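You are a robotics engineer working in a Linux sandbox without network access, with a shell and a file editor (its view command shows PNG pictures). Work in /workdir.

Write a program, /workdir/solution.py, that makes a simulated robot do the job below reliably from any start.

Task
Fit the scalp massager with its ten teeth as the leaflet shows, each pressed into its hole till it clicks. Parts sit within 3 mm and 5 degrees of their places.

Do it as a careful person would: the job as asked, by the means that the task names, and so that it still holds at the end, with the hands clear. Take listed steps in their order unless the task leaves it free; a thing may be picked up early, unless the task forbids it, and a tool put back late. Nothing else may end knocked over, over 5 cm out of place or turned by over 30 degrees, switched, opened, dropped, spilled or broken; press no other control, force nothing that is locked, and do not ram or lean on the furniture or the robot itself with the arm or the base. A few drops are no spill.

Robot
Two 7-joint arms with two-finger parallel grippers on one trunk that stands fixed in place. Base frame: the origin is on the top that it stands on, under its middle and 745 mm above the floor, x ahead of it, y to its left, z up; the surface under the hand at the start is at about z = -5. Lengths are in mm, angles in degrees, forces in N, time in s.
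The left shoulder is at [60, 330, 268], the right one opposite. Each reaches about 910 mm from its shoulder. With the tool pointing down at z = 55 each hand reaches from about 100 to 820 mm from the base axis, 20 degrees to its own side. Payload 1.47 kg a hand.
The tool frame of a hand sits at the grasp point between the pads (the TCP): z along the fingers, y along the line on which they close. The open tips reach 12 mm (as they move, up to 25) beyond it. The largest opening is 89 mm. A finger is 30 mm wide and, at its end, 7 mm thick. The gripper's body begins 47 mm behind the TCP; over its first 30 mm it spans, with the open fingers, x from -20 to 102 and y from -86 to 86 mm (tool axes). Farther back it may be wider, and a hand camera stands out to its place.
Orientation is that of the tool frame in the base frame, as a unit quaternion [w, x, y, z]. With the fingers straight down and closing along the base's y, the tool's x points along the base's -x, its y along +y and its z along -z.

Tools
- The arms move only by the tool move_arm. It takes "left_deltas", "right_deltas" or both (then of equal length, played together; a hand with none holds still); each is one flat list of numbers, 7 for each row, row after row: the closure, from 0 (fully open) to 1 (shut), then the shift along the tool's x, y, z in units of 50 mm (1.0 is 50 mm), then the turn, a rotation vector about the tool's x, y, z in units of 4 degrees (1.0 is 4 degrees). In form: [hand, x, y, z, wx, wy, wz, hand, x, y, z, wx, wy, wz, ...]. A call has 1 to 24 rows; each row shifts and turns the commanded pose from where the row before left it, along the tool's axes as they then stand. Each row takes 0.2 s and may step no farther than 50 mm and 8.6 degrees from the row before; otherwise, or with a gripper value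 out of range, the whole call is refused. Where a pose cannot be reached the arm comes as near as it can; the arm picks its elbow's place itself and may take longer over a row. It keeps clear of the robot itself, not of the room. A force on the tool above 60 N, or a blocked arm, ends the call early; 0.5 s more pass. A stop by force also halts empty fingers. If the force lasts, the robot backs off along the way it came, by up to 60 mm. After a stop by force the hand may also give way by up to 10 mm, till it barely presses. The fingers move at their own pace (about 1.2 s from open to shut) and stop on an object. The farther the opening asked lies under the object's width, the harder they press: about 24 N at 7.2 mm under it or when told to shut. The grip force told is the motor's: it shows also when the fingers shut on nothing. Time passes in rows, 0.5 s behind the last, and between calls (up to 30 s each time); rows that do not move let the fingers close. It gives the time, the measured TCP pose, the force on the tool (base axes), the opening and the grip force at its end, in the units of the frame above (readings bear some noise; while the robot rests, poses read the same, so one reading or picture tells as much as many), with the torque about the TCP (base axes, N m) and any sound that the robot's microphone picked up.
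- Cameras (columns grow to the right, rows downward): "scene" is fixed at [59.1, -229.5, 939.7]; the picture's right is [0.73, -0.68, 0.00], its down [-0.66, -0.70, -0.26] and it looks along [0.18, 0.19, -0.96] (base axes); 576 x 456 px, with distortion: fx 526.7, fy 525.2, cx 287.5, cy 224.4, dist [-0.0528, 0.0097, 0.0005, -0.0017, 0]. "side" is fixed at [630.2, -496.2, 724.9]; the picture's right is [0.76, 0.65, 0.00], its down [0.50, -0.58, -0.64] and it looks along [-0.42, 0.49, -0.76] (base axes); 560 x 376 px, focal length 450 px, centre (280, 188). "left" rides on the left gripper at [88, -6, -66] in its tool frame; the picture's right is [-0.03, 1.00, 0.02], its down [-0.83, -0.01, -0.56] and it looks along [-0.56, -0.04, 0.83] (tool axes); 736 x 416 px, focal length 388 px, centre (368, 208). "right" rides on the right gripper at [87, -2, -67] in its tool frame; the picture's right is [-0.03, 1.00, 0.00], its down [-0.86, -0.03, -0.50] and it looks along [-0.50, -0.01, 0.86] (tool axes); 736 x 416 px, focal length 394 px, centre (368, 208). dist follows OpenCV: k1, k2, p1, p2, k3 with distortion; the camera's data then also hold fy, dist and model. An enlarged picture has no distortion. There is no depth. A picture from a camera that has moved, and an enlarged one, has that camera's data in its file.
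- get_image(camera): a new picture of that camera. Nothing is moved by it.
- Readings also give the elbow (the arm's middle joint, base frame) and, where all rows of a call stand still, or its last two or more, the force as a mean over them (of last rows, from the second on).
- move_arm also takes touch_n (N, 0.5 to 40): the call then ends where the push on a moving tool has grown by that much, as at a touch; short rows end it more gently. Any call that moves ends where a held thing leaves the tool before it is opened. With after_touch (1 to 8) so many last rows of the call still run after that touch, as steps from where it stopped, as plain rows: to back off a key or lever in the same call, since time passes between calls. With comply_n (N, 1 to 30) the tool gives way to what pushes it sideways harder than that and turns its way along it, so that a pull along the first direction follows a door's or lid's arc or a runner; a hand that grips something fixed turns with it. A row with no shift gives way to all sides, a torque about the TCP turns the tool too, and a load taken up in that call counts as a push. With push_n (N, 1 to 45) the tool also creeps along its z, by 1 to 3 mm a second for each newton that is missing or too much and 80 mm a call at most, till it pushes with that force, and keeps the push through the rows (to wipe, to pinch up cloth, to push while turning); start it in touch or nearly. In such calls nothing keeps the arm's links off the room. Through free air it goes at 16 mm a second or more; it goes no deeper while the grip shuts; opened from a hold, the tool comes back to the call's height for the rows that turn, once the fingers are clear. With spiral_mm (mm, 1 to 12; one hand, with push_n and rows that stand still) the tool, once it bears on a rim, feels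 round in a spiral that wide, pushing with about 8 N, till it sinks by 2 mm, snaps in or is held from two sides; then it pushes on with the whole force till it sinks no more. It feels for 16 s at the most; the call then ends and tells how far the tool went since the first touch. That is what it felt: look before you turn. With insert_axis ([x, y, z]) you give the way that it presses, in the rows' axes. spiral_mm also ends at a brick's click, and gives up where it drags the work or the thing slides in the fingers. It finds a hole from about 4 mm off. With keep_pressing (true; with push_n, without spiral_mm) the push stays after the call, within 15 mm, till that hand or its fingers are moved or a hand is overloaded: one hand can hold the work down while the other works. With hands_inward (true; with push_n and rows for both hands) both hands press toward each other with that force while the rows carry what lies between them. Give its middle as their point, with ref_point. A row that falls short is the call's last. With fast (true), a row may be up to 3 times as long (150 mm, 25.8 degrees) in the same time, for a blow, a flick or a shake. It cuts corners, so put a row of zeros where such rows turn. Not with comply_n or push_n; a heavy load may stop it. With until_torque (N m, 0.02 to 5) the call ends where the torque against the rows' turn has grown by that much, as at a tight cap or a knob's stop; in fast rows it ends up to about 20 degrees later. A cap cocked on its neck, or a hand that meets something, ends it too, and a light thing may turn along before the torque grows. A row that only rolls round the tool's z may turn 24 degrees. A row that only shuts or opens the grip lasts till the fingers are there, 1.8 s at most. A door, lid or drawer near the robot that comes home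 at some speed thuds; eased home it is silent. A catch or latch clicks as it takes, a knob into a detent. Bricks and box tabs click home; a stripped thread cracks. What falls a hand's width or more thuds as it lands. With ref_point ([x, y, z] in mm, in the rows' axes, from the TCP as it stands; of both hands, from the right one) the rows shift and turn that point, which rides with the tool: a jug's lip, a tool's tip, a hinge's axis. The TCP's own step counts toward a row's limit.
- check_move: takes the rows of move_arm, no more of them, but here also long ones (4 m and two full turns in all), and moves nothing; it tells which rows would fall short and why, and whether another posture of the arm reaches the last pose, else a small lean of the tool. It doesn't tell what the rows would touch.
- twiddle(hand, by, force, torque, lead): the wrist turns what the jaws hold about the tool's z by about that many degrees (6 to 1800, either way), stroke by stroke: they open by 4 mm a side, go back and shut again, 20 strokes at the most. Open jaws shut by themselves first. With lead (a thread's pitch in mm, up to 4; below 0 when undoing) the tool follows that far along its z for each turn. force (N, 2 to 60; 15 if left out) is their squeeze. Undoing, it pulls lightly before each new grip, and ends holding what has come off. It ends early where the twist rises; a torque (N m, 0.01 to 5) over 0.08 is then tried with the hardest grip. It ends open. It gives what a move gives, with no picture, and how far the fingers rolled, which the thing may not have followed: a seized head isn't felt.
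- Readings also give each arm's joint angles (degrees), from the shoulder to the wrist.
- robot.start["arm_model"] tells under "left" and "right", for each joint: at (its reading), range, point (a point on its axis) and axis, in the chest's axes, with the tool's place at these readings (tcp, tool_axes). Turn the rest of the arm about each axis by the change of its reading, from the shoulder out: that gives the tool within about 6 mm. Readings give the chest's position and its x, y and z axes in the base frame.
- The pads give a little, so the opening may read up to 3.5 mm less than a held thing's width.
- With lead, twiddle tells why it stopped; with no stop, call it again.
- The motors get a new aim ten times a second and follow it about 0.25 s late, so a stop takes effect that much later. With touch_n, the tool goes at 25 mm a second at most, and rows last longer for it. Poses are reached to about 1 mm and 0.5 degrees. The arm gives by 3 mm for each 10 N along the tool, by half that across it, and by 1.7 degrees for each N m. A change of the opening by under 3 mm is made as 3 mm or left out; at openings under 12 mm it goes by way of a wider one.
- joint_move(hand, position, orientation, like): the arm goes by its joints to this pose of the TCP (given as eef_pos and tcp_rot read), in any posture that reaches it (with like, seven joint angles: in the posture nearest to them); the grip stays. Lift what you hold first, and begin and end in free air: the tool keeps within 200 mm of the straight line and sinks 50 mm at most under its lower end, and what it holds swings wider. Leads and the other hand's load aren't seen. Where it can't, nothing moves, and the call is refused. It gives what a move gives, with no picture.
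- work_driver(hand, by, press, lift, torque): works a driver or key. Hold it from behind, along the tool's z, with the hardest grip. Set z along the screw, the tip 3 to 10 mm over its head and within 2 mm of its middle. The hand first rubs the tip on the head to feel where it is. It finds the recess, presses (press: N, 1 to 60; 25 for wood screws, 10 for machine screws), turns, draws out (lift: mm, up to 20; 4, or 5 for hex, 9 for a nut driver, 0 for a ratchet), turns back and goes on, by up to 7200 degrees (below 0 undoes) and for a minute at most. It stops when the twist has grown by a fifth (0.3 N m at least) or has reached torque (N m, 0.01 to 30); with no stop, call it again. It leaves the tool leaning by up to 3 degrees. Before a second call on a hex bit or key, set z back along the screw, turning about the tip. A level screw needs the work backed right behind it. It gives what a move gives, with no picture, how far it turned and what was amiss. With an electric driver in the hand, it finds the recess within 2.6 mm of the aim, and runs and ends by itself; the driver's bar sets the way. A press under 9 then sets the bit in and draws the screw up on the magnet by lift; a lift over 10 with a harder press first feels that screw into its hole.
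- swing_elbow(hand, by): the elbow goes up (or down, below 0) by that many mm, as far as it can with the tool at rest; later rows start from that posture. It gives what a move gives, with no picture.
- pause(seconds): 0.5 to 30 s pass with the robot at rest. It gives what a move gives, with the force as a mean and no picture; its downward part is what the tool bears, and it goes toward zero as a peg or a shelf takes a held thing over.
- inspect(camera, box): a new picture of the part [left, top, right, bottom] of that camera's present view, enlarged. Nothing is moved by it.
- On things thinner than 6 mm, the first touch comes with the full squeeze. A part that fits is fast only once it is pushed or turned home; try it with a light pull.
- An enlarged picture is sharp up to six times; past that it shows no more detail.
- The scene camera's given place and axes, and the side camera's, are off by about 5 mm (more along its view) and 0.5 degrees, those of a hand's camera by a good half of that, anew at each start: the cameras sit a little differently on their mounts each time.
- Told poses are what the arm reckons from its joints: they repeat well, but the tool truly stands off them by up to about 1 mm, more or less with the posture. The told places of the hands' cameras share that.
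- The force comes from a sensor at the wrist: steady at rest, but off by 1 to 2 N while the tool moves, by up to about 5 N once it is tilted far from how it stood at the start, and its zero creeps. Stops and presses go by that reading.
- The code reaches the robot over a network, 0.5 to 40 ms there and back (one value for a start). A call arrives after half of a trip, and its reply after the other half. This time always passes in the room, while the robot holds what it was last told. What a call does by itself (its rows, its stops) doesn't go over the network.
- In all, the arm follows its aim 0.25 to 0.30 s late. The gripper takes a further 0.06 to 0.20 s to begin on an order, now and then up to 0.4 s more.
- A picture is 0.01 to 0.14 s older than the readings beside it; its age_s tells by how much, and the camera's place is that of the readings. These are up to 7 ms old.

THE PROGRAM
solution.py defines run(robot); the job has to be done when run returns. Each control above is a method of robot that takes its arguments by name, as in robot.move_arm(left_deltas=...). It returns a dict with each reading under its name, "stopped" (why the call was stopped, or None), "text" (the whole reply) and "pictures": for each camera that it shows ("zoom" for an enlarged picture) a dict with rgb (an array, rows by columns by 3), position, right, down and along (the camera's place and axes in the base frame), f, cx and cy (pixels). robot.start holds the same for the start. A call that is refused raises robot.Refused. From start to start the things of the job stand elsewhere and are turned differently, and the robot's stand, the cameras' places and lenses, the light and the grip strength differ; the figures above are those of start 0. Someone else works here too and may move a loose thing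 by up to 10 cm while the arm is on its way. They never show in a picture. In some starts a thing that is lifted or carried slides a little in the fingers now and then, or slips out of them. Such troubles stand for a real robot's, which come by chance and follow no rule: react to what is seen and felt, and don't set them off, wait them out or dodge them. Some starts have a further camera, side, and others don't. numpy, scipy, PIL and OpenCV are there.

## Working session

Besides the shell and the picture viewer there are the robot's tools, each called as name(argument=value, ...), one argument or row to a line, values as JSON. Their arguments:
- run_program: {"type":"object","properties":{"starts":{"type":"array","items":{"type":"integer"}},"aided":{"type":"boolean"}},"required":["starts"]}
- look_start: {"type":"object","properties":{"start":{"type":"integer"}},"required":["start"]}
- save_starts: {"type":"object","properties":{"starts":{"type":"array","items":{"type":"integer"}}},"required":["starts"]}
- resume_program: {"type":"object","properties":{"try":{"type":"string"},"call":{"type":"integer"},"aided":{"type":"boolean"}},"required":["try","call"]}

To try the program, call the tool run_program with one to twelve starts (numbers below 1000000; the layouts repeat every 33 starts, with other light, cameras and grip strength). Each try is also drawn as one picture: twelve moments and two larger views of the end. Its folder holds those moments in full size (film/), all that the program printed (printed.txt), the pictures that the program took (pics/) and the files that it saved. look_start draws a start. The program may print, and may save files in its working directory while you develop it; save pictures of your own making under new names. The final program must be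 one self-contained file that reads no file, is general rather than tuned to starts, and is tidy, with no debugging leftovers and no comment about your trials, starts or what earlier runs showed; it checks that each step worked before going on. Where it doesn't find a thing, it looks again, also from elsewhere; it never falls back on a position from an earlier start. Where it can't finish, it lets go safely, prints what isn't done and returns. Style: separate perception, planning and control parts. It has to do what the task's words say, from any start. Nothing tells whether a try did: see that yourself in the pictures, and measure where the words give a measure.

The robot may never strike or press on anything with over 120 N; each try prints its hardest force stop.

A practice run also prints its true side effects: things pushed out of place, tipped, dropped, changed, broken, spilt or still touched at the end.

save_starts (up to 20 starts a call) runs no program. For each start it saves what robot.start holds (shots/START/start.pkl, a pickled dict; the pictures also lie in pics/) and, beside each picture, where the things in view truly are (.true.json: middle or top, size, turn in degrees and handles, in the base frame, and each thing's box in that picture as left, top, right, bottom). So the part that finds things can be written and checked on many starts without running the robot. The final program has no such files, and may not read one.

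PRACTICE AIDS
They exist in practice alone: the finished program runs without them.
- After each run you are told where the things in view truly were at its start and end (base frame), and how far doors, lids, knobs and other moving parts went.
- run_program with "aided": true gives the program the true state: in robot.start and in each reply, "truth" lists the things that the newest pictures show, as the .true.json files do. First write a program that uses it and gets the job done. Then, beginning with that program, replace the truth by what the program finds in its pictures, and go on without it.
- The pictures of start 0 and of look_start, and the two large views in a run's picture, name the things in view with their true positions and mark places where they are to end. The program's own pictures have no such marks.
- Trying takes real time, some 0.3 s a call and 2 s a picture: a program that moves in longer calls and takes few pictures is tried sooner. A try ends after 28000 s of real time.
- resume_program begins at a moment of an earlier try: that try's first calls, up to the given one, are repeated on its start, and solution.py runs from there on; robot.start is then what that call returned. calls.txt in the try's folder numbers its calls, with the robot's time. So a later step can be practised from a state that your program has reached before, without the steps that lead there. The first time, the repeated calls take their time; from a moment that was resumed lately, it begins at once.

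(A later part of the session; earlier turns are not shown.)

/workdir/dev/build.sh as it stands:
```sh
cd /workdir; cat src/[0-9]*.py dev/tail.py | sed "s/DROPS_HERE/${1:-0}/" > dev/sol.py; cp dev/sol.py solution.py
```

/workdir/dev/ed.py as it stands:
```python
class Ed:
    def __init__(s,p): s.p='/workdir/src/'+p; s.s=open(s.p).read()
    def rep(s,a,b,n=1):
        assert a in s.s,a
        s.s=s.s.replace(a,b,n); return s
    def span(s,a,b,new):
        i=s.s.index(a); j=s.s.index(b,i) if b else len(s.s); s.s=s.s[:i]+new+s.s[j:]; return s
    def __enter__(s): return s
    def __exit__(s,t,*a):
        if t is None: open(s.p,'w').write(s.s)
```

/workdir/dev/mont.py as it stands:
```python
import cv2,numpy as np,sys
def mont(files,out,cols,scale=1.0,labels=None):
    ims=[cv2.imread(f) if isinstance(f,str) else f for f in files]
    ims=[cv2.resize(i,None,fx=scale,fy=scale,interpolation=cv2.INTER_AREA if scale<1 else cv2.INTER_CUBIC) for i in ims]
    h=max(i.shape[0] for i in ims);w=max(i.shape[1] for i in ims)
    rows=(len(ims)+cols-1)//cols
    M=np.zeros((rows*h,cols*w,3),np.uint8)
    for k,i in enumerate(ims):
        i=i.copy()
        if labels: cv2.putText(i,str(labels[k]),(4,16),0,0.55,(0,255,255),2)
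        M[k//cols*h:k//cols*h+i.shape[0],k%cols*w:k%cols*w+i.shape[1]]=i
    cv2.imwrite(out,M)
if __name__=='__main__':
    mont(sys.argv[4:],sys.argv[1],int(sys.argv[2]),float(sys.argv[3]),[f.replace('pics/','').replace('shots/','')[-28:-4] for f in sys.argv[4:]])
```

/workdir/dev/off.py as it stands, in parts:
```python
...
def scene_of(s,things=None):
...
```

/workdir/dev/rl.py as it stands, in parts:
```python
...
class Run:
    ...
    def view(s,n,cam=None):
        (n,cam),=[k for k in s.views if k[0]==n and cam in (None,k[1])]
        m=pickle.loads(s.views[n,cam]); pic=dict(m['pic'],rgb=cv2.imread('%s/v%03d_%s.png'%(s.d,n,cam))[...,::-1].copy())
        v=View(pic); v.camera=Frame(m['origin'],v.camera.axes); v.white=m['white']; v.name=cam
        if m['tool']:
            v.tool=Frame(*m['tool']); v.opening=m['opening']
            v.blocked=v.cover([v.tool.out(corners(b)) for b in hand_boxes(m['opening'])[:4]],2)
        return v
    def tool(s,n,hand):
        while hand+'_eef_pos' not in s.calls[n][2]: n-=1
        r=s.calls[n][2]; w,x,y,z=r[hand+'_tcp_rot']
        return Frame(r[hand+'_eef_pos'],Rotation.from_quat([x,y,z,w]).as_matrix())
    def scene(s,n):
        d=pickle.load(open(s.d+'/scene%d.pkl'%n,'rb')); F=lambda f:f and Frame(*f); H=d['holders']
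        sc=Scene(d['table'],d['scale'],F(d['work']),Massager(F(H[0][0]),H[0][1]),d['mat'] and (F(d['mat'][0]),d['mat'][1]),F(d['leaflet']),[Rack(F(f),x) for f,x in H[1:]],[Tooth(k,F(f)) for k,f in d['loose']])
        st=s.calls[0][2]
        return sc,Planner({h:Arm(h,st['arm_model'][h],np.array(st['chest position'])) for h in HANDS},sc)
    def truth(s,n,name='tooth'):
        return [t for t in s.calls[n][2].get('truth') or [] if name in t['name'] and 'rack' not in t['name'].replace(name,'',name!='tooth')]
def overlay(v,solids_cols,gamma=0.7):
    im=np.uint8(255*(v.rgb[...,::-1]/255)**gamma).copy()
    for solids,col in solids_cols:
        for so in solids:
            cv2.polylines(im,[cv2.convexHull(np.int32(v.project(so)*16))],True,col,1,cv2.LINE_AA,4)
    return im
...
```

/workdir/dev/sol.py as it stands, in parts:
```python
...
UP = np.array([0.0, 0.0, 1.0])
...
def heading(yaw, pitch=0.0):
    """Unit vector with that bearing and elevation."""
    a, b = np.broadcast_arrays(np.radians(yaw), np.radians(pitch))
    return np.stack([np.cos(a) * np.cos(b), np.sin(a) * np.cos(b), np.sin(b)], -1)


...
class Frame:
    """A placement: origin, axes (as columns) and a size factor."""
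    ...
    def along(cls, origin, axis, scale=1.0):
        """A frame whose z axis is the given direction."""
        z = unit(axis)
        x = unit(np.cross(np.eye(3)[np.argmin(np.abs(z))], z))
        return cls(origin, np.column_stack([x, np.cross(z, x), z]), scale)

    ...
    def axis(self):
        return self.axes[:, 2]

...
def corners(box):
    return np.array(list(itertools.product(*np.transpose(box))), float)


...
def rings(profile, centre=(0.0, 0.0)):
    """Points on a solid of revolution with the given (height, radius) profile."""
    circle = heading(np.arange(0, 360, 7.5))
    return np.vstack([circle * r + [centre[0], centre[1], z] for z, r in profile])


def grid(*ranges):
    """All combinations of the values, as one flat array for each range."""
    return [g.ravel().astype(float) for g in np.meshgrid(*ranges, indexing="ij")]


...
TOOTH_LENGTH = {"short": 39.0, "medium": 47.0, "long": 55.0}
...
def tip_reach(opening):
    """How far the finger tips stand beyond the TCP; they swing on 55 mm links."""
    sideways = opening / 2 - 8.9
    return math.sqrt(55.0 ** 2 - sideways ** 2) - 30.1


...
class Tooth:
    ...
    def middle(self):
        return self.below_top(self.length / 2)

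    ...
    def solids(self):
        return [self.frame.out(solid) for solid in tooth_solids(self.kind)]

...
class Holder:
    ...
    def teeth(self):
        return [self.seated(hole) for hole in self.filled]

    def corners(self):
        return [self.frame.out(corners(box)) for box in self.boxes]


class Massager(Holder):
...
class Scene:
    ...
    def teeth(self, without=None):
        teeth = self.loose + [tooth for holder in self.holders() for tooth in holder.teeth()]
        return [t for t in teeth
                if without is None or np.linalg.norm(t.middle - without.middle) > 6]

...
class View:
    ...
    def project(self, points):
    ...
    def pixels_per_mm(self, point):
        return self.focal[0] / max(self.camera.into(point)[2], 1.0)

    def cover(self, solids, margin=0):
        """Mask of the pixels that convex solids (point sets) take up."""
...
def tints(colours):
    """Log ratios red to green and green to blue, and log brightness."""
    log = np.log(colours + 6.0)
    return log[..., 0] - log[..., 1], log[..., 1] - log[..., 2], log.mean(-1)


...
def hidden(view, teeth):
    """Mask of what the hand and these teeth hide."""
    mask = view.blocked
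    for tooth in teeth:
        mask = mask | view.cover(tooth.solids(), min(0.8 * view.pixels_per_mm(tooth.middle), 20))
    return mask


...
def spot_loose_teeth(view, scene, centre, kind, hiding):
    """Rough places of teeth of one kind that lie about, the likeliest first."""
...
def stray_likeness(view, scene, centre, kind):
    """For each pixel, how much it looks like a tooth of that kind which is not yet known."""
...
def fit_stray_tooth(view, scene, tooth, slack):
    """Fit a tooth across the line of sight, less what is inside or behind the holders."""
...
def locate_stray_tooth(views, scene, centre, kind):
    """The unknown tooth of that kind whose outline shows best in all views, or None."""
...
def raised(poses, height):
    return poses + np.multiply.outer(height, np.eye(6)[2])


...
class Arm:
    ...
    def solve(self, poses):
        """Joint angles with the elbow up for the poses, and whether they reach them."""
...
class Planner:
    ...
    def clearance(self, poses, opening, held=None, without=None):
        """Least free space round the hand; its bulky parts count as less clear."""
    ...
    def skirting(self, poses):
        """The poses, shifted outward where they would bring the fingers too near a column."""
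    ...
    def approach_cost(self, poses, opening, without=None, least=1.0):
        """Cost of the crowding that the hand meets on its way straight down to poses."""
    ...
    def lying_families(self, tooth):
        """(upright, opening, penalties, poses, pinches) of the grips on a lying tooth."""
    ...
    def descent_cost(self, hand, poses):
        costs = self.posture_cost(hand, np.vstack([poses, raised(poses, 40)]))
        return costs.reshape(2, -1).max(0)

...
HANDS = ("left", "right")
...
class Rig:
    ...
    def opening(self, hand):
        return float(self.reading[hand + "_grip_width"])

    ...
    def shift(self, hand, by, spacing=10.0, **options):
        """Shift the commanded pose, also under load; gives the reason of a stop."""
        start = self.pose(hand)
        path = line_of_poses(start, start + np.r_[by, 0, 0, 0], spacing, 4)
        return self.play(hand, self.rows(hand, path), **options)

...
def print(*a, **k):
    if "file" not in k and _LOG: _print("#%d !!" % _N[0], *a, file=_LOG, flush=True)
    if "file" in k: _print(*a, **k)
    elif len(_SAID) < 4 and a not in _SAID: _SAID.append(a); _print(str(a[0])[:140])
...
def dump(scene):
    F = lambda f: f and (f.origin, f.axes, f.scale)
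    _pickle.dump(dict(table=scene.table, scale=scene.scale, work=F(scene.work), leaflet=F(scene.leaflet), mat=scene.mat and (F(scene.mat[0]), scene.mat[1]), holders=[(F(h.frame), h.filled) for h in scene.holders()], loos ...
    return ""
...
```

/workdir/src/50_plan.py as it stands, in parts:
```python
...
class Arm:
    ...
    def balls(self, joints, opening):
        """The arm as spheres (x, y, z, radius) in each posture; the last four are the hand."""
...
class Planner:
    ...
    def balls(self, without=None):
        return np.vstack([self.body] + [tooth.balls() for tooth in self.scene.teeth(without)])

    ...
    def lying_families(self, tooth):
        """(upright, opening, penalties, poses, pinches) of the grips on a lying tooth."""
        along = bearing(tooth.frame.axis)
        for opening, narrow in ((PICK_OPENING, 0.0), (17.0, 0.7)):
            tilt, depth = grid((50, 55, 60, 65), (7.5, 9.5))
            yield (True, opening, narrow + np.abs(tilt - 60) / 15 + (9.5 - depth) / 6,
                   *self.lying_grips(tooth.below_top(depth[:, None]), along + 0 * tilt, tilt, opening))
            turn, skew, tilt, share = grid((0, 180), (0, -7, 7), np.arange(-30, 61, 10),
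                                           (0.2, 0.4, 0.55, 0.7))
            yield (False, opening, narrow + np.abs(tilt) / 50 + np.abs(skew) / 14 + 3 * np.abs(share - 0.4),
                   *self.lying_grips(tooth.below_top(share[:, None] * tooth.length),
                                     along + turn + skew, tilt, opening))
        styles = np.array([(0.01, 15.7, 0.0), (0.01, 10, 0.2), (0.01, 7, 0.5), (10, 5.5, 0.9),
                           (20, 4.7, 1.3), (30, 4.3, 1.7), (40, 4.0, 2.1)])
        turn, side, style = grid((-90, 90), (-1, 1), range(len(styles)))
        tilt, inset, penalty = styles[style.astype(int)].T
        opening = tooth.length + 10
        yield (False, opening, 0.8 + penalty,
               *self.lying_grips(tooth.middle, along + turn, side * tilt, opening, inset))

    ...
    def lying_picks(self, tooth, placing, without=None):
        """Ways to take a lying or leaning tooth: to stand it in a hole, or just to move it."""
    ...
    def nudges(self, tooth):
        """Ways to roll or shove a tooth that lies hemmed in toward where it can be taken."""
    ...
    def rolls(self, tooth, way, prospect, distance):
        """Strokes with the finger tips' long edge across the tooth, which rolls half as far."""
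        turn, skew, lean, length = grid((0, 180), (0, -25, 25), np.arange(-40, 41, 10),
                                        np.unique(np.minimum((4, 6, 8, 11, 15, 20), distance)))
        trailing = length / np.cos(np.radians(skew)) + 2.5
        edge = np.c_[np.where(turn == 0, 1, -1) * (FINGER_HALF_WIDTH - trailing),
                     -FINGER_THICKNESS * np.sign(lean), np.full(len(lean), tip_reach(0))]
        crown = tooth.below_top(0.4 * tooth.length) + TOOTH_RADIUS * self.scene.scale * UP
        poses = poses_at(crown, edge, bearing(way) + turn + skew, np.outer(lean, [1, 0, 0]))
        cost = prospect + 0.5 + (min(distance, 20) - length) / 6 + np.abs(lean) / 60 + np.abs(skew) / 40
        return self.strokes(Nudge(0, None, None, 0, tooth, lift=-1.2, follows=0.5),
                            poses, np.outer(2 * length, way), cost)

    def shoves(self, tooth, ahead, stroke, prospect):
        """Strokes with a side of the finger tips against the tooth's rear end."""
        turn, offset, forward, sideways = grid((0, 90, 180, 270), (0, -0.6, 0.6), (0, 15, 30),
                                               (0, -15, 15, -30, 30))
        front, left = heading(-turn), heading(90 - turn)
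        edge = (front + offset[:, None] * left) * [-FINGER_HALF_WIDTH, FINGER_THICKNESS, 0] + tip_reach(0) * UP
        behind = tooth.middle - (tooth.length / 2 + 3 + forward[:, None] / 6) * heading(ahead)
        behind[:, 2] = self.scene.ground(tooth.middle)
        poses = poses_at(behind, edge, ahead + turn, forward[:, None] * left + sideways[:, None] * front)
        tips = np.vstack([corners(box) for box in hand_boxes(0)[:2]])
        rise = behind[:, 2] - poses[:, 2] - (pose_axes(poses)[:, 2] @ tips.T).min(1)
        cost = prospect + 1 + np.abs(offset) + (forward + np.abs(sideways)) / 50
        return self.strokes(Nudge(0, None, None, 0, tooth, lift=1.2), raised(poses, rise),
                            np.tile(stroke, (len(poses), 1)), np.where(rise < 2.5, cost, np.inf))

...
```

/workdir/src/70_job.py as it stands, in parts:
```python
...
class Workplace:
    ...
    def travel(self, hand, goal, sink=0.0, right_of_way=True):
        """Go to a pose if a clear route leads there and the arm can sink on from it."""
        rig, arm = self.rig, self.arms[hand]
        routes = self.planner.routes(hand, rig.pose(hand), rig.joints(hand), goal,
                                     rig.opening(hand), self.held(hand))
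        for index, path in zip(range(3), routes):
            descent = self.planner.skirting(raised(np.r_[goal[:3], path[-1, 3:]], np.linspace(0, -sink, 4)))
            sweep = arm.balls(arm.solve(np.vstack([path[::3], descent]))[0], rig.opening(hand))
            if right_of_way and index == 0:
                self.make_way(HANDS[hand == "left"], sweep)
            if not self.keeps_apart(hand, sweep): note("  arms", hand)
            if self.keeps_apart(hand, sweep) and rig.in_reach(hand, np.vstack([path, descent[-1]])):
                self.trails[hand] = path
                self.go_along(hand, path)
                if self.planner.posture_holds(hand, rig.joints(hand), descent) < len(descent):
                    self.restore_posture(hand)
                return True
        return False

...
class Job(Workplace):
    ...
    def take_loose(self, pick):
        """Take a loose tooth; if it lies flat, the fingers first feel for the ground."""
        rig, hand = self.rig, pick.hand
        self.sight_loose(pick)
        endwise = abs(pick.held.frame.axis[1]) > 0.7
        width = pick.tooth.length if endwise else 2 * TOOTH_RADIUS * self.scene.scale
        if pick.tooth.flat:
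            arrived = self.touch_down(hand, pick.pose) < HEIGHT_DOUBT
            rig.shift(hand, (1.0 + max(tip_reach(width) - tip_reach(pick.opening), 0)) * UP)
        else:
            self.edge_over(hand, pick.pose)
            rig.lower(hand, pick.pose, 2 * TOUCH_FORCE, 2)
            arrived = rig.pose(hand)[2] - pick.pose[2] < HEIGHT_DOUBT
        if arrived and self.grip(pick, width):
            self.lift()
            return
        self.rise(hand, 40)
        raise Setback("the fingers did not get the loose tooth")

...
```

View /workdir/dev/m.png

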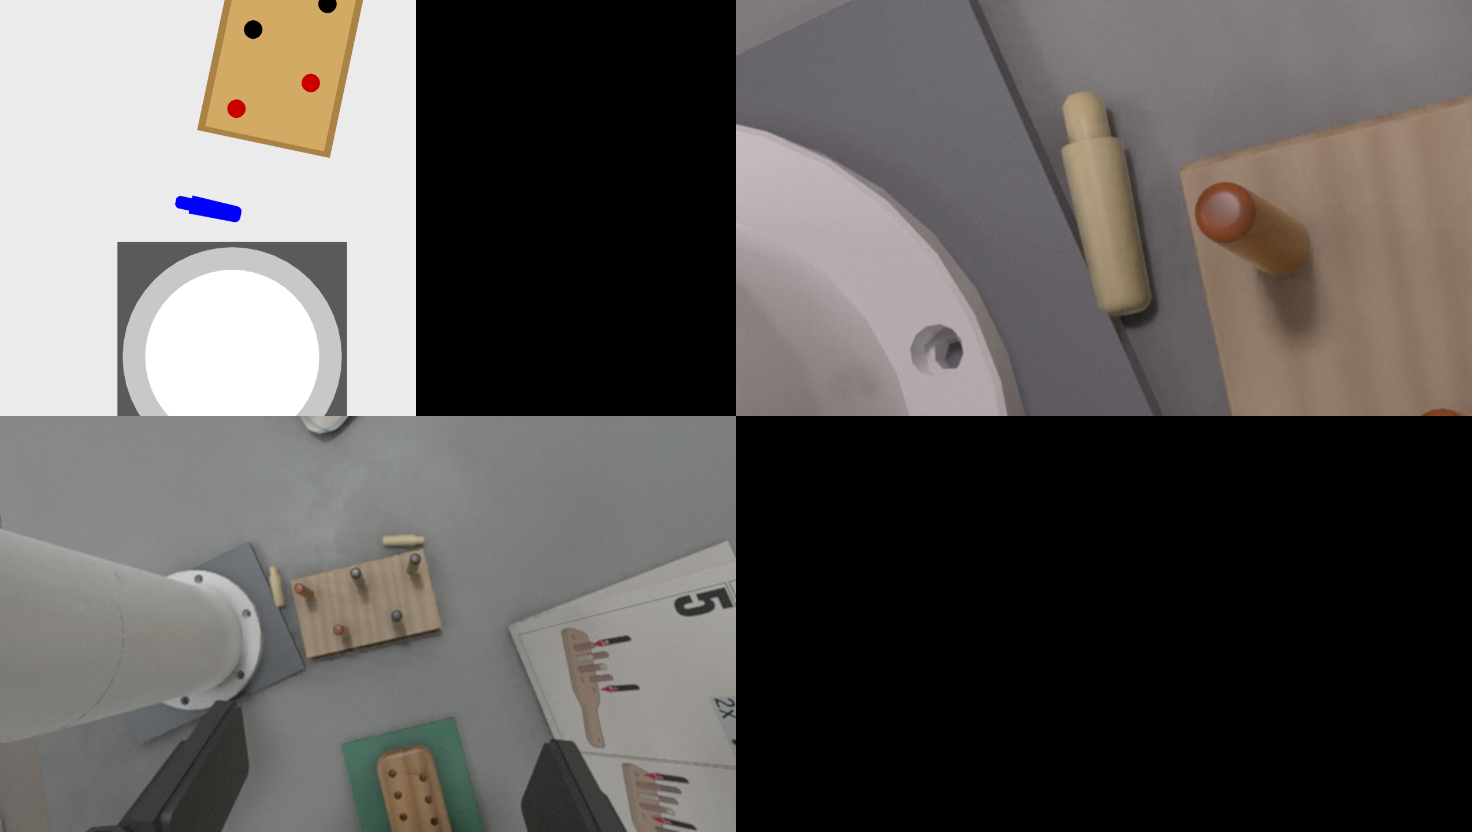

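```bash
cd /workdir/dev; cat > t24.py <<'EOF'
from rl import *
r=Run('24_50'); sc,P=r.scene(145)
t=sc.loose[0]
fam=list(P.lying_families(t))[-1]
up,op,cost,poses,pin=fam
ac=P.approach_cost(raised(poses,3),op,t)
for i in range(len(poses)):
    p=poses[i:i+1]
    if p[0,0]<146: continue
    print(p[0],'skirt',np.abs(P.skirting(raised(p,3))-raised(p,3)).max().round(1),'clear',[P.clearance(P.skirting(raised(p,3+h)),op,without=t)[0].round(1) for h in (0,8,20,45)],[ (P.descent_cost(h,p)[0].round(1)) for h in HANDS],P.arms['left'].solve(p)[0][0].round())
EOF
python3 t24.py | sed 's/np.float64//g'
```

```text
[ 149.6  343.2   22.  -192.1    8.4   39.1] skirt 8.7 clear [(-8.6), (-7.2), (-7.3), (-2.7)] [(0.8), (1.6)] [  4.  -7.   0. 171.  -7.  57.  -3.]
[ 151.4  342.8   17.3 -192.1   -0.    -0. ] skirt 0.0 clear [(-173.7), (-161.3), (-134.6), (-79.8)] [(inf), (inf)] [  -8. -108.    0.  205.    0.   87.  -20.]
[ 154.3  342.2   17.3 -192.1   -0.    -0. ] skirt 0.0 clear [(-160.8), (-161.9), (-135.1), (-80.3)] [(inf), (inf)] [  -7. -108.    0.  205.    0.   86.  -19.]
[ 152.4  342.6   19.7 -192.1   -2.1   -9.8] skirt 0.0 clear [(-233.9), (-229.7), (-209.6), (-158.9)] [(inf), (inf)] [-20. -71.   0. 201.   7.  48. -37.]
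[ 149.4  343.3   21.3 -192.1   -4.2  -19.6] skirt 1.6 clear [(-297.9), (-288.4), (-268.3), (-231.4)] [(inf), (inf)] [ -82. -111.    1.  202.   16.   98.  -95.]
[151.4 342.8  17.3 -12.1  -0.   -0. ] skirt 0.0 clear [(-219.6), (-203.8), (-229.3), (-230.8)] [(inf), (inf)] [  -8. -108.    0.  205.    0.   87.  160.]
[154.3 342.2  17.3 -12.1  -0.   -0. ] skirt 0.0 clear [(-223.6), (-207.6), (-234.0), (-235.9)] [(inf), (inf)] [  -7. -108.    0.  205.    0.   86.  161.]
[152.4 342.6  19.7 -12.1  -2.1  -9.8] skirt 0.0 clear [(-233.1), (-217.1), (-189.2), (-241.6)] [(inf), (inf)] [-20. -70.   0. 201.   7.  47. 143.]
[149.4 343.3  21.3 -12.1  -4.2 -19.6] skirt 1.6 clear [(-297.9), (-288.4), (-267.6), (-210.1)] [(inf), (inf)] [ -81. -111.    1.  202.   16.   98.   85.]
[149.6 343.2  22.  -12.1   8.4  39.1] skirt 8.7 clear [(-24.7), (-3.0), (-1.2), (1.6)] [(inf), (1.6)] [  4.  -7.   0. 171.  -7.  57. 177.]
```

```bash
cd /workdir/dev; cat > e1.py <<'EOF'
from ed import Ed
with Ed('50_plan.py') as e:
    e.rep("(20, 4.7, 1.3), (30, 4.3, 1.7), (40, 4.0, 2.1)])", "(20, 4.7, 1.3), (30, 4.3, 1.7), (40, 4.0, 2.1), (52, 3.9, 3.0), (64, 3.9, 3.5)])")
    e.rep("(0, -15, 15, -30, 30))\n        front", "np.arange(-45, 46, 15))\n        front")
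with Ed('70_job.py') as e:
    e.rep("""            rig.shift(hand, (1.0 + max(tip_reach(width) - tip_reach(pick.opening), 0)) * UP)
""","""            growth = max(tip_reach(width) - tip_reach(pick.opening), 0)
            rig.shift(hand, (1.0 - growth * rig.tool(hand).axis[2]) * UP)
""")
    e.rep("""            sweep = arm.balls(arm.solve(np.vstack([path[::3], descent]))[0], rig.opening(hand))
""","""            postures = arm.solve(np.vstack([path[::3], descent]))[0]
            if postures[:, 3].max() > max(179, postures[0, 3] + 3):
                continue
            sweep = arm.balls(postures, rig.opening(hand))
""")
EOF
python3 e1.py; cd ..; sh dev/build.sh; cd dev; python3 t24.py | sed 's/np.float64//g' | grep -v "inf), (inf"; cat > t25.py <<'EOF'
from rl import *
r=Run('24_50'); sc,P=r.scene(145)
t=sc.loose[0]
for o in sorted(P.lying_picks(t,P.any_sequel)+P.nudges(t),key=lambda o:o.cost)[:12]: print(type(o).__name__,o.hand,round(o.cost,1),o.pose,getattr(o,'stroke',''))
sc,P,st=scene_of(25)
for z in (22,30,47,80,120,200): print(P.arms['right'].solve(np.array([[186.8,-118,z,105,19.4,5]]))[0])
EOF
python3 t25.py
```

```text
[ 149.6  343.2   22.  -192.1    8.4   39.1] skirt 8.7 clear [(-8.6), (-7.2), (-7.3), (-2.7)] [(0.8), (1.6)] [  4.  -7.   0. 171.  -7.  57.  -3.]
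[ 154.3  342.2   20.9 -192.1   10.9   50.8] skirt 5.4 clear [(-16.7), (-11.9), (-7.1), (-8.7)] [(0.1), (1.4)] [  5.   8.   0. 160.  -6.  64.  -2.]
[ 158.5  341.3   18.6 -192.1   13.5   62.6] skirt 1.5 clear [(-30.1), (-25.3), (-18.1), (-6.7)] [(1.0), (2.9)] [  6.  21.   0. 150.  -6.  73.  -1.]
[149.6 343.2  22.  -12.1   8.4  39.1] skirt 8.7 clear [(-24.7), (-3.0), (-1.2), (1.6)] [(inf), (1.6)] [  4.  -7.   0. 171.  -7.  57. 177.]
[154.3 342.2  20.9 -12.1  10.9  50.8] skirt 5.4 clear [(-7.7), (-7.6), (-3.6), (8.9)] [(inf), (1.4)] [  5.   8.   0. 160.  -6.  64. 178.]
[158.5 341.3  18.6 -12.1  13.5  62.6] skirt 1.5 clear [(-21.0), (-17.3), (-11.7), (0.2)] [(inf), (2.9)] [  6.  21.   0. 150.  -6.  73. 179.]
Nudge left 12.8 [158.1 343.1  26.9 -37.1 -31.9  24.2] [ 7.8 -1.7  0. ]
[[ 64.  -14.5  -1.4 175.9  75.4  13.3  64.3]]
[[ 62.6 -18.4  -1.3 177.7  66.6  14.3  72.1]]
[[ 58.4 -26.6  -0.8 180.4  50.   18.6  85.9]]
[[ 51.9 -40.   -0.3 181.3  32.3  30.2  99.7]]
[[ 48.1 -51.   -0.2 178.8  24.4  43.4 106.5]]
[[ 44.9 -59.8  -0.1 168.9  19.5  61.9 112. ]]
```

```bash
cd /workdir/dev; cat > e1.py <<'EOF'
from ed import Ed
with Ed('50_plan.py') as e:
    e.rep("grid((0, 180), (0, -25, 25), np.arange(-40, 41, 10),", "grid((0, 180), (0, -22, 22, -40, 40), np.arange(-52, 53, 13),")
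EOF
python3 e1.py; sh build.sh; python3 t25.py | head -12
cat > drops.py <<'EOF'
from rl import *
import re
def cases():
    out=[]
    for name in ['21_4','21_18','21_19','21_20','21_21','21_23','18_0']+EXTRA:
        r=Run(name)
        for l in open(r.d+'/log.txt'):
            m=re.match(r'#(\d+) stray (\w+) \[(.*?)\]',l)
            if m:
                n=int(m[1]); ks=sorted(k for k in r.views if k[0]<=n and r.calls[k[0]][0]=='get_image' and k[1] in HANDS)[-4:]
                out.append((name,n,m[2],np.array(m[3].split(),float),ks))
                if name=='18_0': break
    return out
EXTRA=[]
_R={}
def load(c):
    name,n,kind,p,ks=c
    r=_R.get(name) or _R.setdefault(name,Run(name)); sc,P=r.scene(n); views=[r.view(*k) for k in ks]
    T=[]
    for k in ks[::-1]:
        for t in r.truth(k[0]):
            c_=np.array(t['centre'])
            if all(np.linalg.norm(c_-u['centre'])>6 for u in T) and all(np.linalg.norm(c_-u.middle)>5.5 for u in sc.teeth()): T.append(t)
    return sc,P,views,T
if __name__=='__main__':
    for i,c in enumerate(cases()):
        sc,P,views,T=load(c)
        print(i,c[:3],c[3],[(t['name'][0],np.round(np.array(t['centre'])-[0,0,sc.table]).tolist(),t['tilt']) for t in T if t['name'].startswith(c[2])],len(T))
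    print(T[0])
EOF
python3 drops.py
```

```text
Nudge left 11.5 [157.1 350.   24.3 -34.1 -43.   29.2] [15.6 -3.4  0. ]
Nudge left 11.6 [155.1 353.2  24.3 167.9 -50.8  10.9] [11.7 -2.5  0. ]
Nudge left 11.6 [155.1 353.2  24.3 -12.1 -50.8  10.9] [11.7 -2.5  0. ]
Nudge left 11.9 [158.8 348.7  24.3 -34.1 -43.   29.2] [11.7 -2.5  0. ]
Nudge left 11.9 [157.1 352.8  24.3 167.9 -50.8  10.9] [ 7.8 -1.7  0. ]
Nudge left 11.9 [157.1 352.8  24.3 -12.1 -50.8  10.9] [ 7.8 -1.7  0. ]
Nudge left 11.9 [158.3 347.2  24.3 -52.1 -31.9  41.1] [15.6 -3.4  0. ]
Nudge left 12.2 [160.6 347.5  24.3 -34.1 -43.   29.2] [ 7.8 -1.7  0. ]
Nudge left 12.3 [159.9 345.1  24.3 -52.1 -31.9  41.1] [11.7 -2.5  0. ]
Nudge left 12.8 [157.8 343.4  27.1 -34.1 -32.3  21.9] [ 7.8 -1.7  0. ]
Nudge left 12.8 [161.5 343.1  24.3 -52.1 -31.9  41.1] [ 7.8 -1.7  0. ]
[[ 64.  -14.5  -1.4 175.9  75.4  13.3  64.3]]
0 ('21_4', 376, 'medium') [201.6 162.2 106.5] [('m', [160.0, 157.0, 9.0], 91)] 1
1 ('21_4', 419, 'long') [218.  136.1 106. ] [('l', [357.0, 205.0, 5.0], 91)] 2
2 ('21_4', 444, 'long') [220.2 135.7 113. ] [('l', [376.0, 119.0, 5.0], 91), ('l', [357.0, 205.0, 5.0], 91)] 3
3 ('21_4', 471, 'long') [214.4 258.8  99.6] [('l', [178.0, 280.0, 5.0], 91), ('l', [376.0, 119.0, 5.0], 91), ('l', [357.0, 205.0, 5.0], 91)] 4
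4 ('21_4', 496, 'long') [201.2 135.   97.5] [('l', [178.0, 280.0, 5.0], 91), ('l', [202.0, 136.0, 47.0], 0), ('l', [376.0, 119.0, 5.0], 91), ('l', [357.0, 205.0, 5.0], 91)] 5
5 ('21_18', 63, 'short') [158.3 -80.7  14.7] [('s', [241.0, 413.0, 6.0], 91)] 1
6 ('21_18', 72, 'short') [250.4 347.1  14.7] [('s', [241.0, 413.0, 6.0], 91)] 1
7 ('21_18', 258, 'medium') [209.3 -63.3  83.9] [('m', [233.0, -10.0, 8.0], 83)] 1
8 ('21_18', 288, 'medium') [256.5 265.9 109. ] [('m', [258.0, 265.0, 30.0], 0), ('m', [233.0, -10.0, 8.0], 83)] 2
9 ('21_18', 315, 'medium') [220.4 345.6 113. ] [('m', [258.0, 265.0, 30.0], 0), ('m', [233.0, -10.0, 8.0], 83), ('m', [220.0, 345.0, 46.0], 0)] 3
10 ('21_18', 340, 'medium') [202.5 407.   65.3] [('m', [207.0, 436.0, 17.0], 127), ('m', [258.0, 265.0, 30.0], 0), ('m', [233.0, -10.0, 8.0], 83), ('m', [220.0, 345.0, 46.0], 0)] 4
11 ('21_18', 372, 'long') [235.5 179.1 102.6] [('l', [330.0, 52.0, 6.0], 91)] 5
12 ('21_18', 400, 'long') [220.8 146.2 111.4] [('l', [243.0, 117.0, 10.0], 91), ('l', [330.0, 52.0, 6.0], 91)] 6
13 ('21_18', 426, 'long') [309.1 383.8  67. ] [('l', [243.0, 117.0, 10.0], 91), ('l', [330.0, 52.0, 6.0], 91), ('l', [310.0, 383.0, 50.0], 1)] 7
14 ('21_18', 453, 'long') [243.3 401.   72.7] [('l', [243.0, 117.0, 10.0], 91), ('l', [330.0, 52.0, 6.0], 91), ('l', [310.0, 383.0, 50.0], 0), ('l', [272.0, 458.0, 6.0], 91)] 8
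15 ('21_19', 266, 'medium') [278.1 111.4 106.9] [('m', [277.0, 111.0, 40.0], 0)] 1
16 ('21_19', 291, 'medium') [303.7 257.5 105.1] [('m', [305.0, 256.0, 21.0], 0), ('m', [277.0, 111.0, 40.0], 0)] 2
17 ('21_19', 316, 'medium') [322.3 289.2  58.1] [('m', [305.0, 256.0, 21.0], 0), ('m', [322.0, 289.0, 39.0], 0), ('m', [277.0, 111.0, 40.0], 0)] 3
18 ('21_19', 342, 'long') [282.6 166.   98.3] [('l', [246.0, 165.0, 17.0], 118)] 4
19 ('21_19', 369, 'long') [298.5 107.9 113.6] [('l', [298.0, 117.0, 44.0], 0), ('l', [246.0, 165.0, 17.0], 118)] 5
20 ('21_19', 396, 'long') [242.4 149.7 106.3] [('l', [298.0, 117.0, 44.0], 0), ('l', [246.0, 165.0, 17.0], 118), ('l', [243.0, 149.0, 29.0], 0)] 6
21 ('21_19', 422, 'long') [282.9 279.6 108. ] [('l', [298.0, 117.0, 44.0], 0), ('l', [282.0, 279.0, 25.0], 0), ('l', [246.0, 165.0, 17.0], 118), ('l', [243.0, 149.0, 29.0], 0)] 7
22 ('21_20', 202, 'medium') [287.2 -83.5 100.8] [('m', [289.0, -84.0, 46.0], 0)] 1
23 ('21_20', 231, 'medium') [ 289.2 -108.8  113. ] [('m', [305.0, -117.0, 27.0], 91), ('m', [289.0, -84.0, 46.0], 0)] 2
24 ('21_20', 262, 'long') [300.6 -68.2 110.6] [('l', [300.0, -67.0, 50.0], 0)] 3
25 ('21_20', 288, 'long') [ 339.8 -159.9  104.3] [('l', [300.0, -67.0, 50.0], 0), ('l', [362.0, -181.0, 10.0], 90)] 4
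26 ('21_20', 320, 'long') [277.4 -69.3 120.9] [('l', [300.0, -67.0, 50.0], 0), ('l', [358.0, 3.0, 6.0], 91), ('l', [362.0, -181.0, 10.0], 90)] 5
27 ('21_20', 348, 'long') [ 296.3 -146.5  110.4] [('l', [300.0, -67.0, 50.0], 0), ('l', [358.0, 3.0, 6.0], 91), ('l', [362.0, -181.0, 10.0], 90), ('l', [240.0, -162.0, 9.0], 96)] 6
28 ('21_21', 313, 'medium') [306.1 342.4  59.7] [('m', [309.0, 344.0, 45.0], 0)] 1
29 ('21_21', 339, 'medium') [248.5 159.8 101.2] [('m', [249.0, 159.0, 46.0], 0), ('m', [309.0, 344.0, 45.0], 0)] 2
30 ('21_21', 365, 'long') [276.4 163.2 116.2] [('l', [403.0, 304.0, 8.0], 91)] 3
31 ('21_21', 391, 'long') [255.1 119.1 100.6] [('l', [342.0, 133.0, 8.0], 91), ('l', [403.0, 304.0, 8.0], 91)] 4
32 ('21_21', 418, 'long') [231.  329.4  78. ] [('l', [342.0, 133.0, 8.0], 91), ('l', [403.0, 304.0, 8.0], 91), ('l', [233.0, 330.0, 49.0], 0)] 5
33 ('21_21', 445, 'long') [204.8 129.8 101.9] [('l', [342.0, 133.0, 8.0], 91), ('l', [403.0, 304.0, 8.0], 91), ('l', [206.0, 129.0, 35.0], 0), ('l', [184.0, 271.0, 8.0], 91)] 6
34 ('21_23', 198, 'medium') [177.7  91.8  20.1] [('m', [193.0, 113.0, 28.0], 0)] 1
35 ('21_23', 266, 'medium') [157.6  40.1 115.8] [('m', [154.0, 31.0, 44.0], 0)] 1
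36 ('21_23', 300, 'medium') [170.3 221.6  51. ] [('m', [144.0, 230.0, 6.0], 91), ('m', [154.0, 31.0, 44.0], 0)] 2
37 ('21_23', 370, 'medium') [ 108.5 -218.6   52.2] [('m', [111.0, -216.0, 35.0], 16), ('m', [144.0, 230.0, 6.0], 91), ('m', [154.0, 31.0, 44.0], 0)] 3
38 ('21_23', 413, 'long') [173.4  86.7 111.2] [('l', [228.0, 67.0, 6.0], 91)] 4
39 ('21_23', 438, 'long') [172.5 116.2 112.2] [('l', [173.0, 117.0, 32.0], 0), ('l', [228.0, 67.0, 6.0], 91)] 5
40 ('21_23', 495, 'long') [121.   14.2 120.5] [('l', [173.0, 117.0, 32.0], 0), ('l', [67.0, -4.0, 6.0], 91), ('l', [228.0, 67.0, 6.0], 91)] 6
41 ('18_0', 375, 'long') [ 298.8 -101.3   20.1] [('l', [313.0, -115.0, 25.0], 91)] 1
{'name': 'long wooden tooth', 'centre': [313.0, -115.0, 20.0], 'size': [11.0, 11.0, 56.0], 'yaw': 38.0, 'tilt': 91, 'foot_top_z': [13.0, 28.0]}
```

```bash
cd /workdir/dev; cat > dropgt.py <<'EOF'
from drops import *
def gt(t,sc,views):
    kind=t['name'].split()[0]; c=np.array(t['centre']); L=TOOTH_LENGTH[kind]*sc.scale
    mk=lambda ax: Tooth(kind,Frame.along(c-ax*L/2,ax,sc.scale))
    if t['tilt']<3: return mk(UP)
    best=[]
    for yaw in ([t['yaw']+d for d in (0,90,180,270)] if abs(t['tilt']-91)<3 else np.arange(0,360,20)):
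        to=mk(heading(yaw,90-t['tilt'])); f=[fit_stray_tooth(v,sc,to,1.0) for v in views]
        best.append((sum(x.support*x.count for x in f),yaw))
    return mk(heading(max(best)[1],90-t['tilt']))
out=[];known={}
for i,c in enumerate(cases()):
    sc,P,views,T=load(c); prev=known.setdefault(c[0],[]); new=[];old=[]
    for t in T:
        m=[u for u in prev if np.linalg.norm(u.middle-t['centre'])<2]
        if m: old.append(m[0])
        else: u=gt(t,sc,views); new.append(u); prev.append(u)
    tgt=[u for u in new if u.kind==c[2]][:1]
    F=lambda u:(u.kind,(u.frame.origin,u.frame.axes,u.frame.scale))
    out.append((c,[F(u) for u in tgt],[F(u) for u in old+new if u not in tgt]))
pickle.dump(out,open('cache/drops.pkl','wb'))
EOF
time python3 dropgt.py
cat >> drops.py <<'EOF'
def case(i):
    c,tgt,old=pickle.load(open('/workdir/dev/cache/drops.pkl','rb'))[i]
    sc,P,views,_=load(c); mk=lambda u:Tooth(u[0],Frame(*u[1]))
    sc.loose+=[mk(u) for u in old]
    return c,sc,P,views,(mk(tgt[0]) if tgt else None)
EOF
cat > t26.py <<'EOF'
from drops import *
for i in map(int,sys.argv[1:]):
    c,sc,P,views,t=case(i); kind=c[2]; t0=time.time()
    centre=np.r_[c[3][:2],sc.table+25]
    feet=[f.out(corners(b)) for f,b in P.plates if kind=='long']
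    G=spot_loose_teeth(views[0],sc,centre,kind,feet)
    e=lambda u: u and t and (round(float(np.linalg.norm(u.middle-t.middle)),1),int(np.degrees(np.arccos(np.clip(u.frame.axis@t.frame.axis,-1,1)))))
    f=locate_stray_tooth(views[1:],sc,centre,kind)
    print(i,kind,t and (int(np.linalg.norm((t.middle-centre)[:2])),int(t.middle[2]-sc.table),int(np.degrees(np.arccos(t.frame.axis[2])))),'flat',[e(g) and e(g)[0] for g in G],'stray',e(f) or (f and 'FALSE'),'%.0fs'%(time.time()-t0),flush=True)
EOF
export OMP_NUM_THREADS=1 OPENBLAS_NUM_THREADS=1; (python3 t26.py $(seq 0 20) > a.txt & python3 t26.py $(seq 21 41) > b.txt; wait); cat a.txt b.txt
```

```text
0 medium (41, 8, 91) flat [1.0, 15.6, 11.6] stray (1.8, 1) 3s
1 long (155, 4, 91) flat [1.7, 359.6, 363.0, 359.4] stray (5.9, 166) 3s
2 long (156, 4, 91) flat [343.9, 346.2, 346.9, 351.8] stray None 3s
3 long (42, 4, 91) flat [3.0, 9.9, 15.6, 21.7] stray (4.2, 3) 3s
4 long (1, 46, 0) flat [198.7, 203.4, 211.5, 197.4] stray (1.9, 0) 3s
5 short (500, 6, 91) flat [] stray None 2s
6 short None flat [] stray None 3s
7 medium (58, 8, 83) flat [3.0, 12.5, 13.4] stray (1.5, 8) 3s
8 medium (1, 30, 0) flat [] stray (0.7, 0) 3s
9 medium (0, 46, 0) flat [] stray (0.5, 0) 2s
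10 medium (29, 17, 127) flat [12.4, 15.3, 20.0] stray (0.7, 2) 3s
11 long (158, 6, 91) flat [1.4, 313.9, 321.1, 11.9] stray None 3s
12 long (36, 10, 91) flat [219.3, 218.9, 222.0, 223.2] stray None 3s
13 long (1, 50, 0) flat [194.5, 194.6, 177.6, 132.4] stray (0.6, 0) 3s
14 long (63, 6, 91) flat [3.3, 60.2, 150.9, 144.6] stray None 3s
15 medium (1, 40, 0) flat [17.0, 22.3] stray (1.2, 0) 3s
16 medium (1, 21, 0) flat [] stray (1.5, 1) 3s
17 medium (0, 39, 0) flat [] stray (0.8, 0) 3s
18 long (36, 17, 118) flat [123.9, 148.6, 9.1, 122.8] stray (0.5, 1) 3s
19 long (9, 44, 0) flat [175.0, 171.0, 172.1, 175.5] stray (0.7, 0) 3s
20 long (0, 29, 0) flat [140.6, 148.0, 141.3, 139.0] stray (0.8, 0) 3s
21 long (1, 25, 0) flat [21.0, 26.9, 53.2, 196.4] stray None 3s
22 medium (1, 46, 0) flat [21.0, 26.3] stray (1.1, 0) 3s
23 medium (17, 27, 91) flat [2.5, 11.6, 11.5, 26.3] stray (1.3, 2) 3s
24 long (1, 50, 0) flat [262.3, 266.7, 258.4, 103.7] stray (2.0, 0) 3s
25 long (30, 10, 90) flat [224.9, 203.6, 210.4, 214.5] stray (5.6, 175) 3s
26 long (108, 6, 91) flat [1.4, 318.8, 310.3, 13.3] stray (4.3, 2) 3s
27 long (58, 9, 96) flat [238.1, 237.8, 5.0, 166.8] stray (1.1, 0) 3s
28 medium (3, 44, 0) flat [23.5, 21.3] stray (1.5, 0) 3s
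29 medium (0, 45, 0) flat [21.5, 27.3, 21.7] stray (1.2, 0) 2s
30 long (189, 7, 91) flat [4.2, 459.3, 468.3, 113.4] stray None 3s
31 long (88, 7, 91) flat [321.6, 315.3, 3.1, 222.4] stray (2.7, 3) 3s
32 long (2, 48, 0) flat [76.2, 178.2, 41.8, 87.0] stray (1.1, 0) 3s
33 long (1, 34, 0) flat [184.3, 191.5, 186.1, 182.6] stray (1.3, 0) 3s
34 medium (26, 27, 0) flat [] stray (0.3, 0) 3s
35 medium (9, 43, 0) flat [39.4, 19.1] stray (1.0, 0) 3s
36 medium (27, 5, 91) flat [1.8, 13.1, 12.8, 24.8] stray (0.7, 1) 3s
37 medium (3, 34, 15) flat [] stray (1.2, 3) 2s
38 long (58, 5, 91) flat [1.9, 187.4, 192.4, 185.9] stray (2.1, 3) 3s
39 long (0, 31, 0) flat [56.4, 54.3, 82.5, 62.1] stray (1.1, 0) 3s
40 long (56, 5, 91) flat [1.2, 11.9, 13.2, 223.7] stray (1.9, 1) 3s
41 long (19, 24, 91) flat [284.2, 281.9, 288.6, 282.9] stray None 2s
real	0m14.376s
user	0m14.212s
sys	0m0.136s
```

```bash
cd /workdir/dev; cat > t27.py <<'EOF'
from drops import *
ims=[]
for i in map(int,sys.argv[1:]):
    c,sc,P,views,t=case(i); kind=c[2]; centre=np.r_[c[3][:2],sc.table+25]
    for v in views:
        L=stray_likeness(v,sc,centre,kind); p=v.project(t.middle).astype(int)
        for im in (overlay(v,[]),cv2.cvtColor(np.uint8(255*np.clip(L,0,1)),cv2.COLOR_GRAY2BGR)):
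            im=cv2.copyMakeBorder(im,400,400,400,400,cv2.BORDER_CONSTANT); q=np.clip(p+400,80,np.array(im.shape[1::-1])-80)
            ims.append(im[q[1]-80:q[1]+80,q[0]-80:q[0]+80])
mont(ims,'m.png',8,1.15)
EOF
python3 t27.py 2 12 21 25 41
```

```text
(no output)
```

View /workdir/dev/m.png

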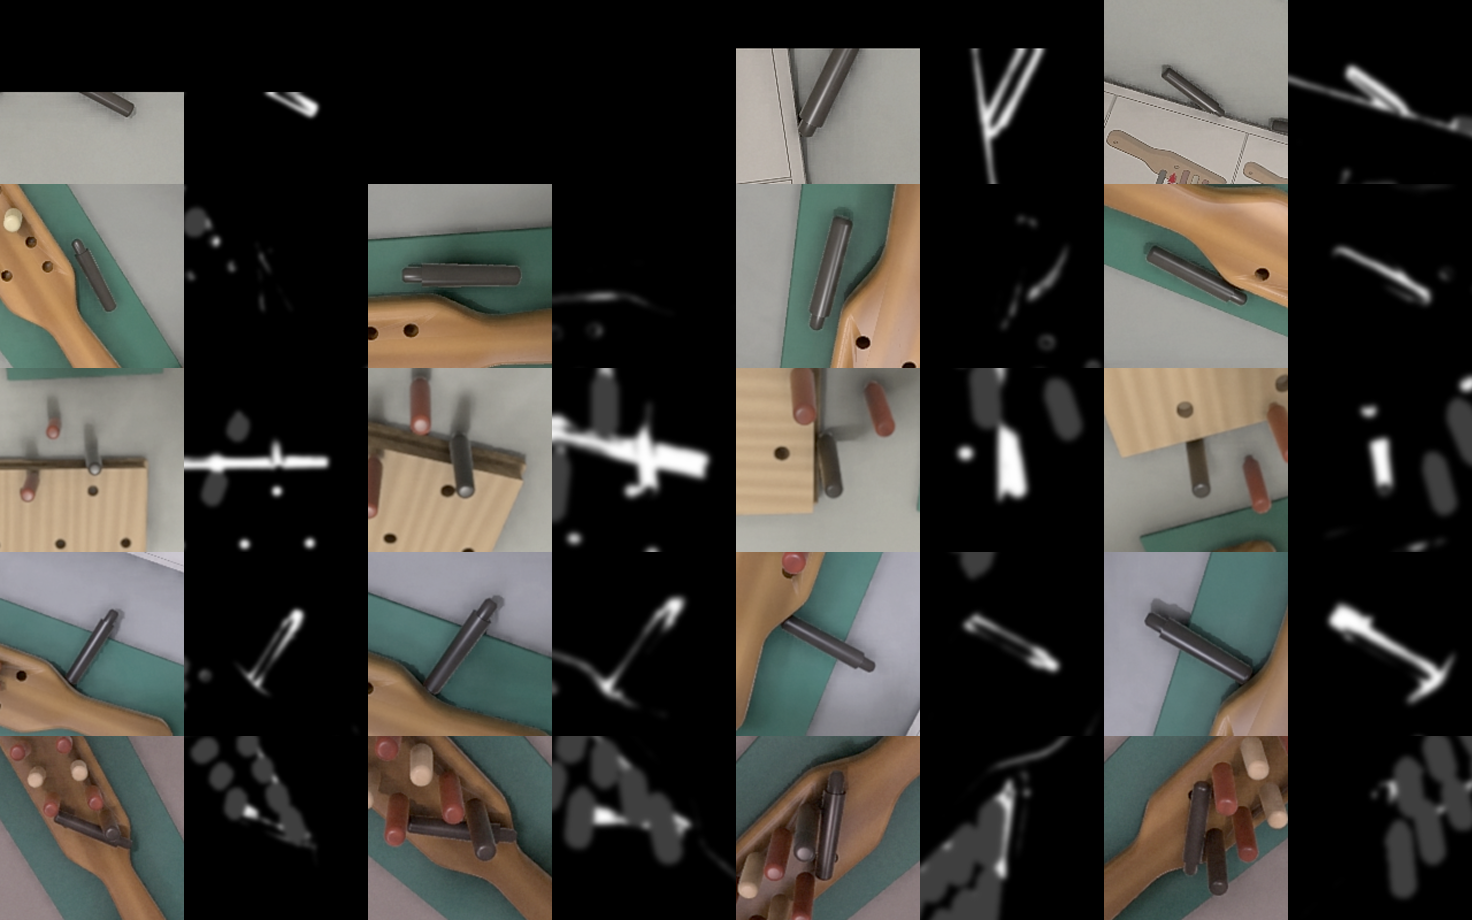

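```bash
cd /workdir/dev; cat > t28.py <<'EOF'
from drops import *
np.set_printoptions(precision=2)
for i in (3,4,12,13,14,18,19,21,24,25,27,31,33,38,39,41):
    c,sc,P,views,t=case(i); kind=c[2]; centre=np.r_[c[3][:2],sc.table+25]
    R=[]
    for v in views:
        tint=np.stack(tints(cv2.GaussianBlur(v.rgb,(0,0),0.6*v.pixels_per_mm(centre))/v.white),-1)
        hid=hidden(v,sc.teeth())>0; me=(cv2.erode(v.cover(t.solids()[1:]),np.ones((3,3)))>0)&~hid; hid|=v.cover(t.solids(),3)>0
        w=v.cover([sc.massager.frame.out(s) for s in Massager.body])>0; rk=v.cover([k for r in sc.racks for k in r.corners()])>0
        mat=v.cover([sc.mat[0].out(corners(sc.mat[1]))])>0
        near=v.cover([centre+rings([(-25,150)])])>0
        med=lambda m: np.median(tint[m],0) if m.sum()>10 else np.full(3,np.nan)
        tab=med(near&~hid&~w&~rk&~mat); off=np.array([0,0,tab[2]])
        if me.sum()>10: R.append(np.r_[med(me)-off,np.percentile(tint[me][:,2],85)-tab[2],med(w&~hid)-off,med(mat&~w&~hid)-off,med(rk&~hid)-off,tab[:2]])
    R=np.array(R); m=np.nanmedian(R,0)
    print(i,'up' if t.erect else 'ly','tooth',m[:4],'l',R[:,2],'mass',m[4:7],'mat',m[7:10],'rack',m[10:13],'tab',m[13:])
EOF
python3 t28.py 2>/dev/null
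```

```text
3 ly tooth [ 0.05  0.04 -1.18 -0.74] l [-1.22 -1.14 -1.28 -1.06] mass [ 0.38  0.48 -0.44] mat [-0.39  0.03 -0.54] rack [0.17 0.34 0.07] tab [-0. -0.]
4 up tooth [ 0.22  0.3  -1.42 -0.81] l [-1.13 -1.47 -1.37 -1.54] mass [ 0.36  0.39 -0.24] mat [-0.37  0.02 -0.43] rack [ 0.17  0.36 -0.09] tab [-0.  0.]
12 ly tooth [ 0.04  0.05 -0.98 -0.82] l [-1.05 -1.13 -0.89 -0.91] mass [ 0.35  0.41 -0.28] mat [-0.44  0.12 -0.61] rack [ 0.24  0.24 -0.29] tab [-0. -0.]
13 up tooth [ 0.07  0.09 -1.1  -0.65] l [-0.78 -1.13 -1.16 -1.07] mass [ 0.37  0.48 -0.81] mat [-0.45  0.17 -1.14] rack [ 0.22  0.21 -0.01] tab [-0. -0.]
14 ly tooth [ 0.03  0.01 -0.82 -0.39] l [-0.7  -0.84 -0.83 -0.82] mass [ 0.37  0.47 -0.71] mat [-0.46  0.17 -1.21] rack [ 0.22  0.21 -0.01] tab [-0. -0.]
18 ly tooth [ 0.04  0.03 -1.2  -0.98] l [-1.3  -1.2  -1.08 -1.2 ] mass [ 0.3   0.34 -0.54] mat [-0.4   0.08 -0.71] rack [ 0.19  0.22 -0.06] tab [-0. -0.]
19 up tooth [ 0.07  0.14 -1.33 -0.86] l [-0.95 -1.32 -1.43 -1.35] mass [ 0.29  0.32 -0.42] mat [-0.4   0.07 -0.57] rack [ 0.19  0.24 -0.34] tab [ 0. -0.]
21 up tooth [ 0.09  0.1  -1.27 -0.74] l [-0.84 -1.36 -1.42 -1.19] mass [ 0.32  0.39 -0.84] mat [-0.41  0.1  -0.91] rack [ 0.19  0.22 -0.07] tab [ 0. -0.]
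24 up tooth [ 0.18  0.17 -1.38 -0.92] l [-1.01 -1.28 -1.48 -1.52] mass [ 0.32  0.47 -0.66] mat [-0.47  0.12 -0.69] rack [ 0.17  0.26 -0.08] tab [-0. -0.]
25 ly tooth [ 0.03  0.02 -1.19 -0.68] l [-1.18 -1.2  -1.14 -1.34] mass [ 0.31  0.42 -0.48] mat [-0.45  0.12 -0.6 ] rack [ 0.17  0.28 -0.38] tab [-0. -0.]
27 ly tooth [ 0.03  0.   -1.03 -0.72] l [-1.01 -0.96 -1.06 -1.33] mass [ 0.31  0.43 -0.54] mat [-0.46  0.12 -0.67] rack [ 0.17  0.28 -0.46] tab [-0. -0.]
31 ly tooth [ 0.04  0.01 -0.96 -0.52] l [-0.75 -1.02 -0.89 -1.14] mass [ 0.27  0.34 -0.5 ] mat [-0.32  0.06 -0.58] rack [ 0.15  0.25 -0.46] tab [ 0. -0.]
33 up tooth [ 0.04  0.15 -1.59 -0.84] l [-1.15 -1.58 -1.6  -1.65] mass [ 0.27  0.34 -0.53] mat [-0.32  0.06 -0.64] rack [ 0.14  0.23 -0.2 ] tab [-0. -0.]
38 ly tooth [ 0.06  0.01 -0.95 -0.54] l [-1.11 -0.8  -0.93 -0.97] mass [ 0.33  0.43 -0.49] mat [-0.47  0.15 -0.64] rack [0.16 0.32 0.16] tab [-0. -0.]
39 up tooth [ 0.02  0.04 -1.07 -0.62] l [-0.76 -1.04 -1.26 -1.1 ] mass [ 0.32  0.45 -0.48] mat [-0.47  0.15 -0.56] rack [0.16 0.31 0.28] tab [-0. -0.]
41 ly tooth [ 0.1   0.04 -1.03 -0.8 ] l [-1.01 -1.04 -0.87 -1.09] mass [ 0.27  0.4  -0.52] mat [-0.45  0.04 -0.54] rack [ 0.17  0.28 -0.07] tab [-0. -0.]
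```

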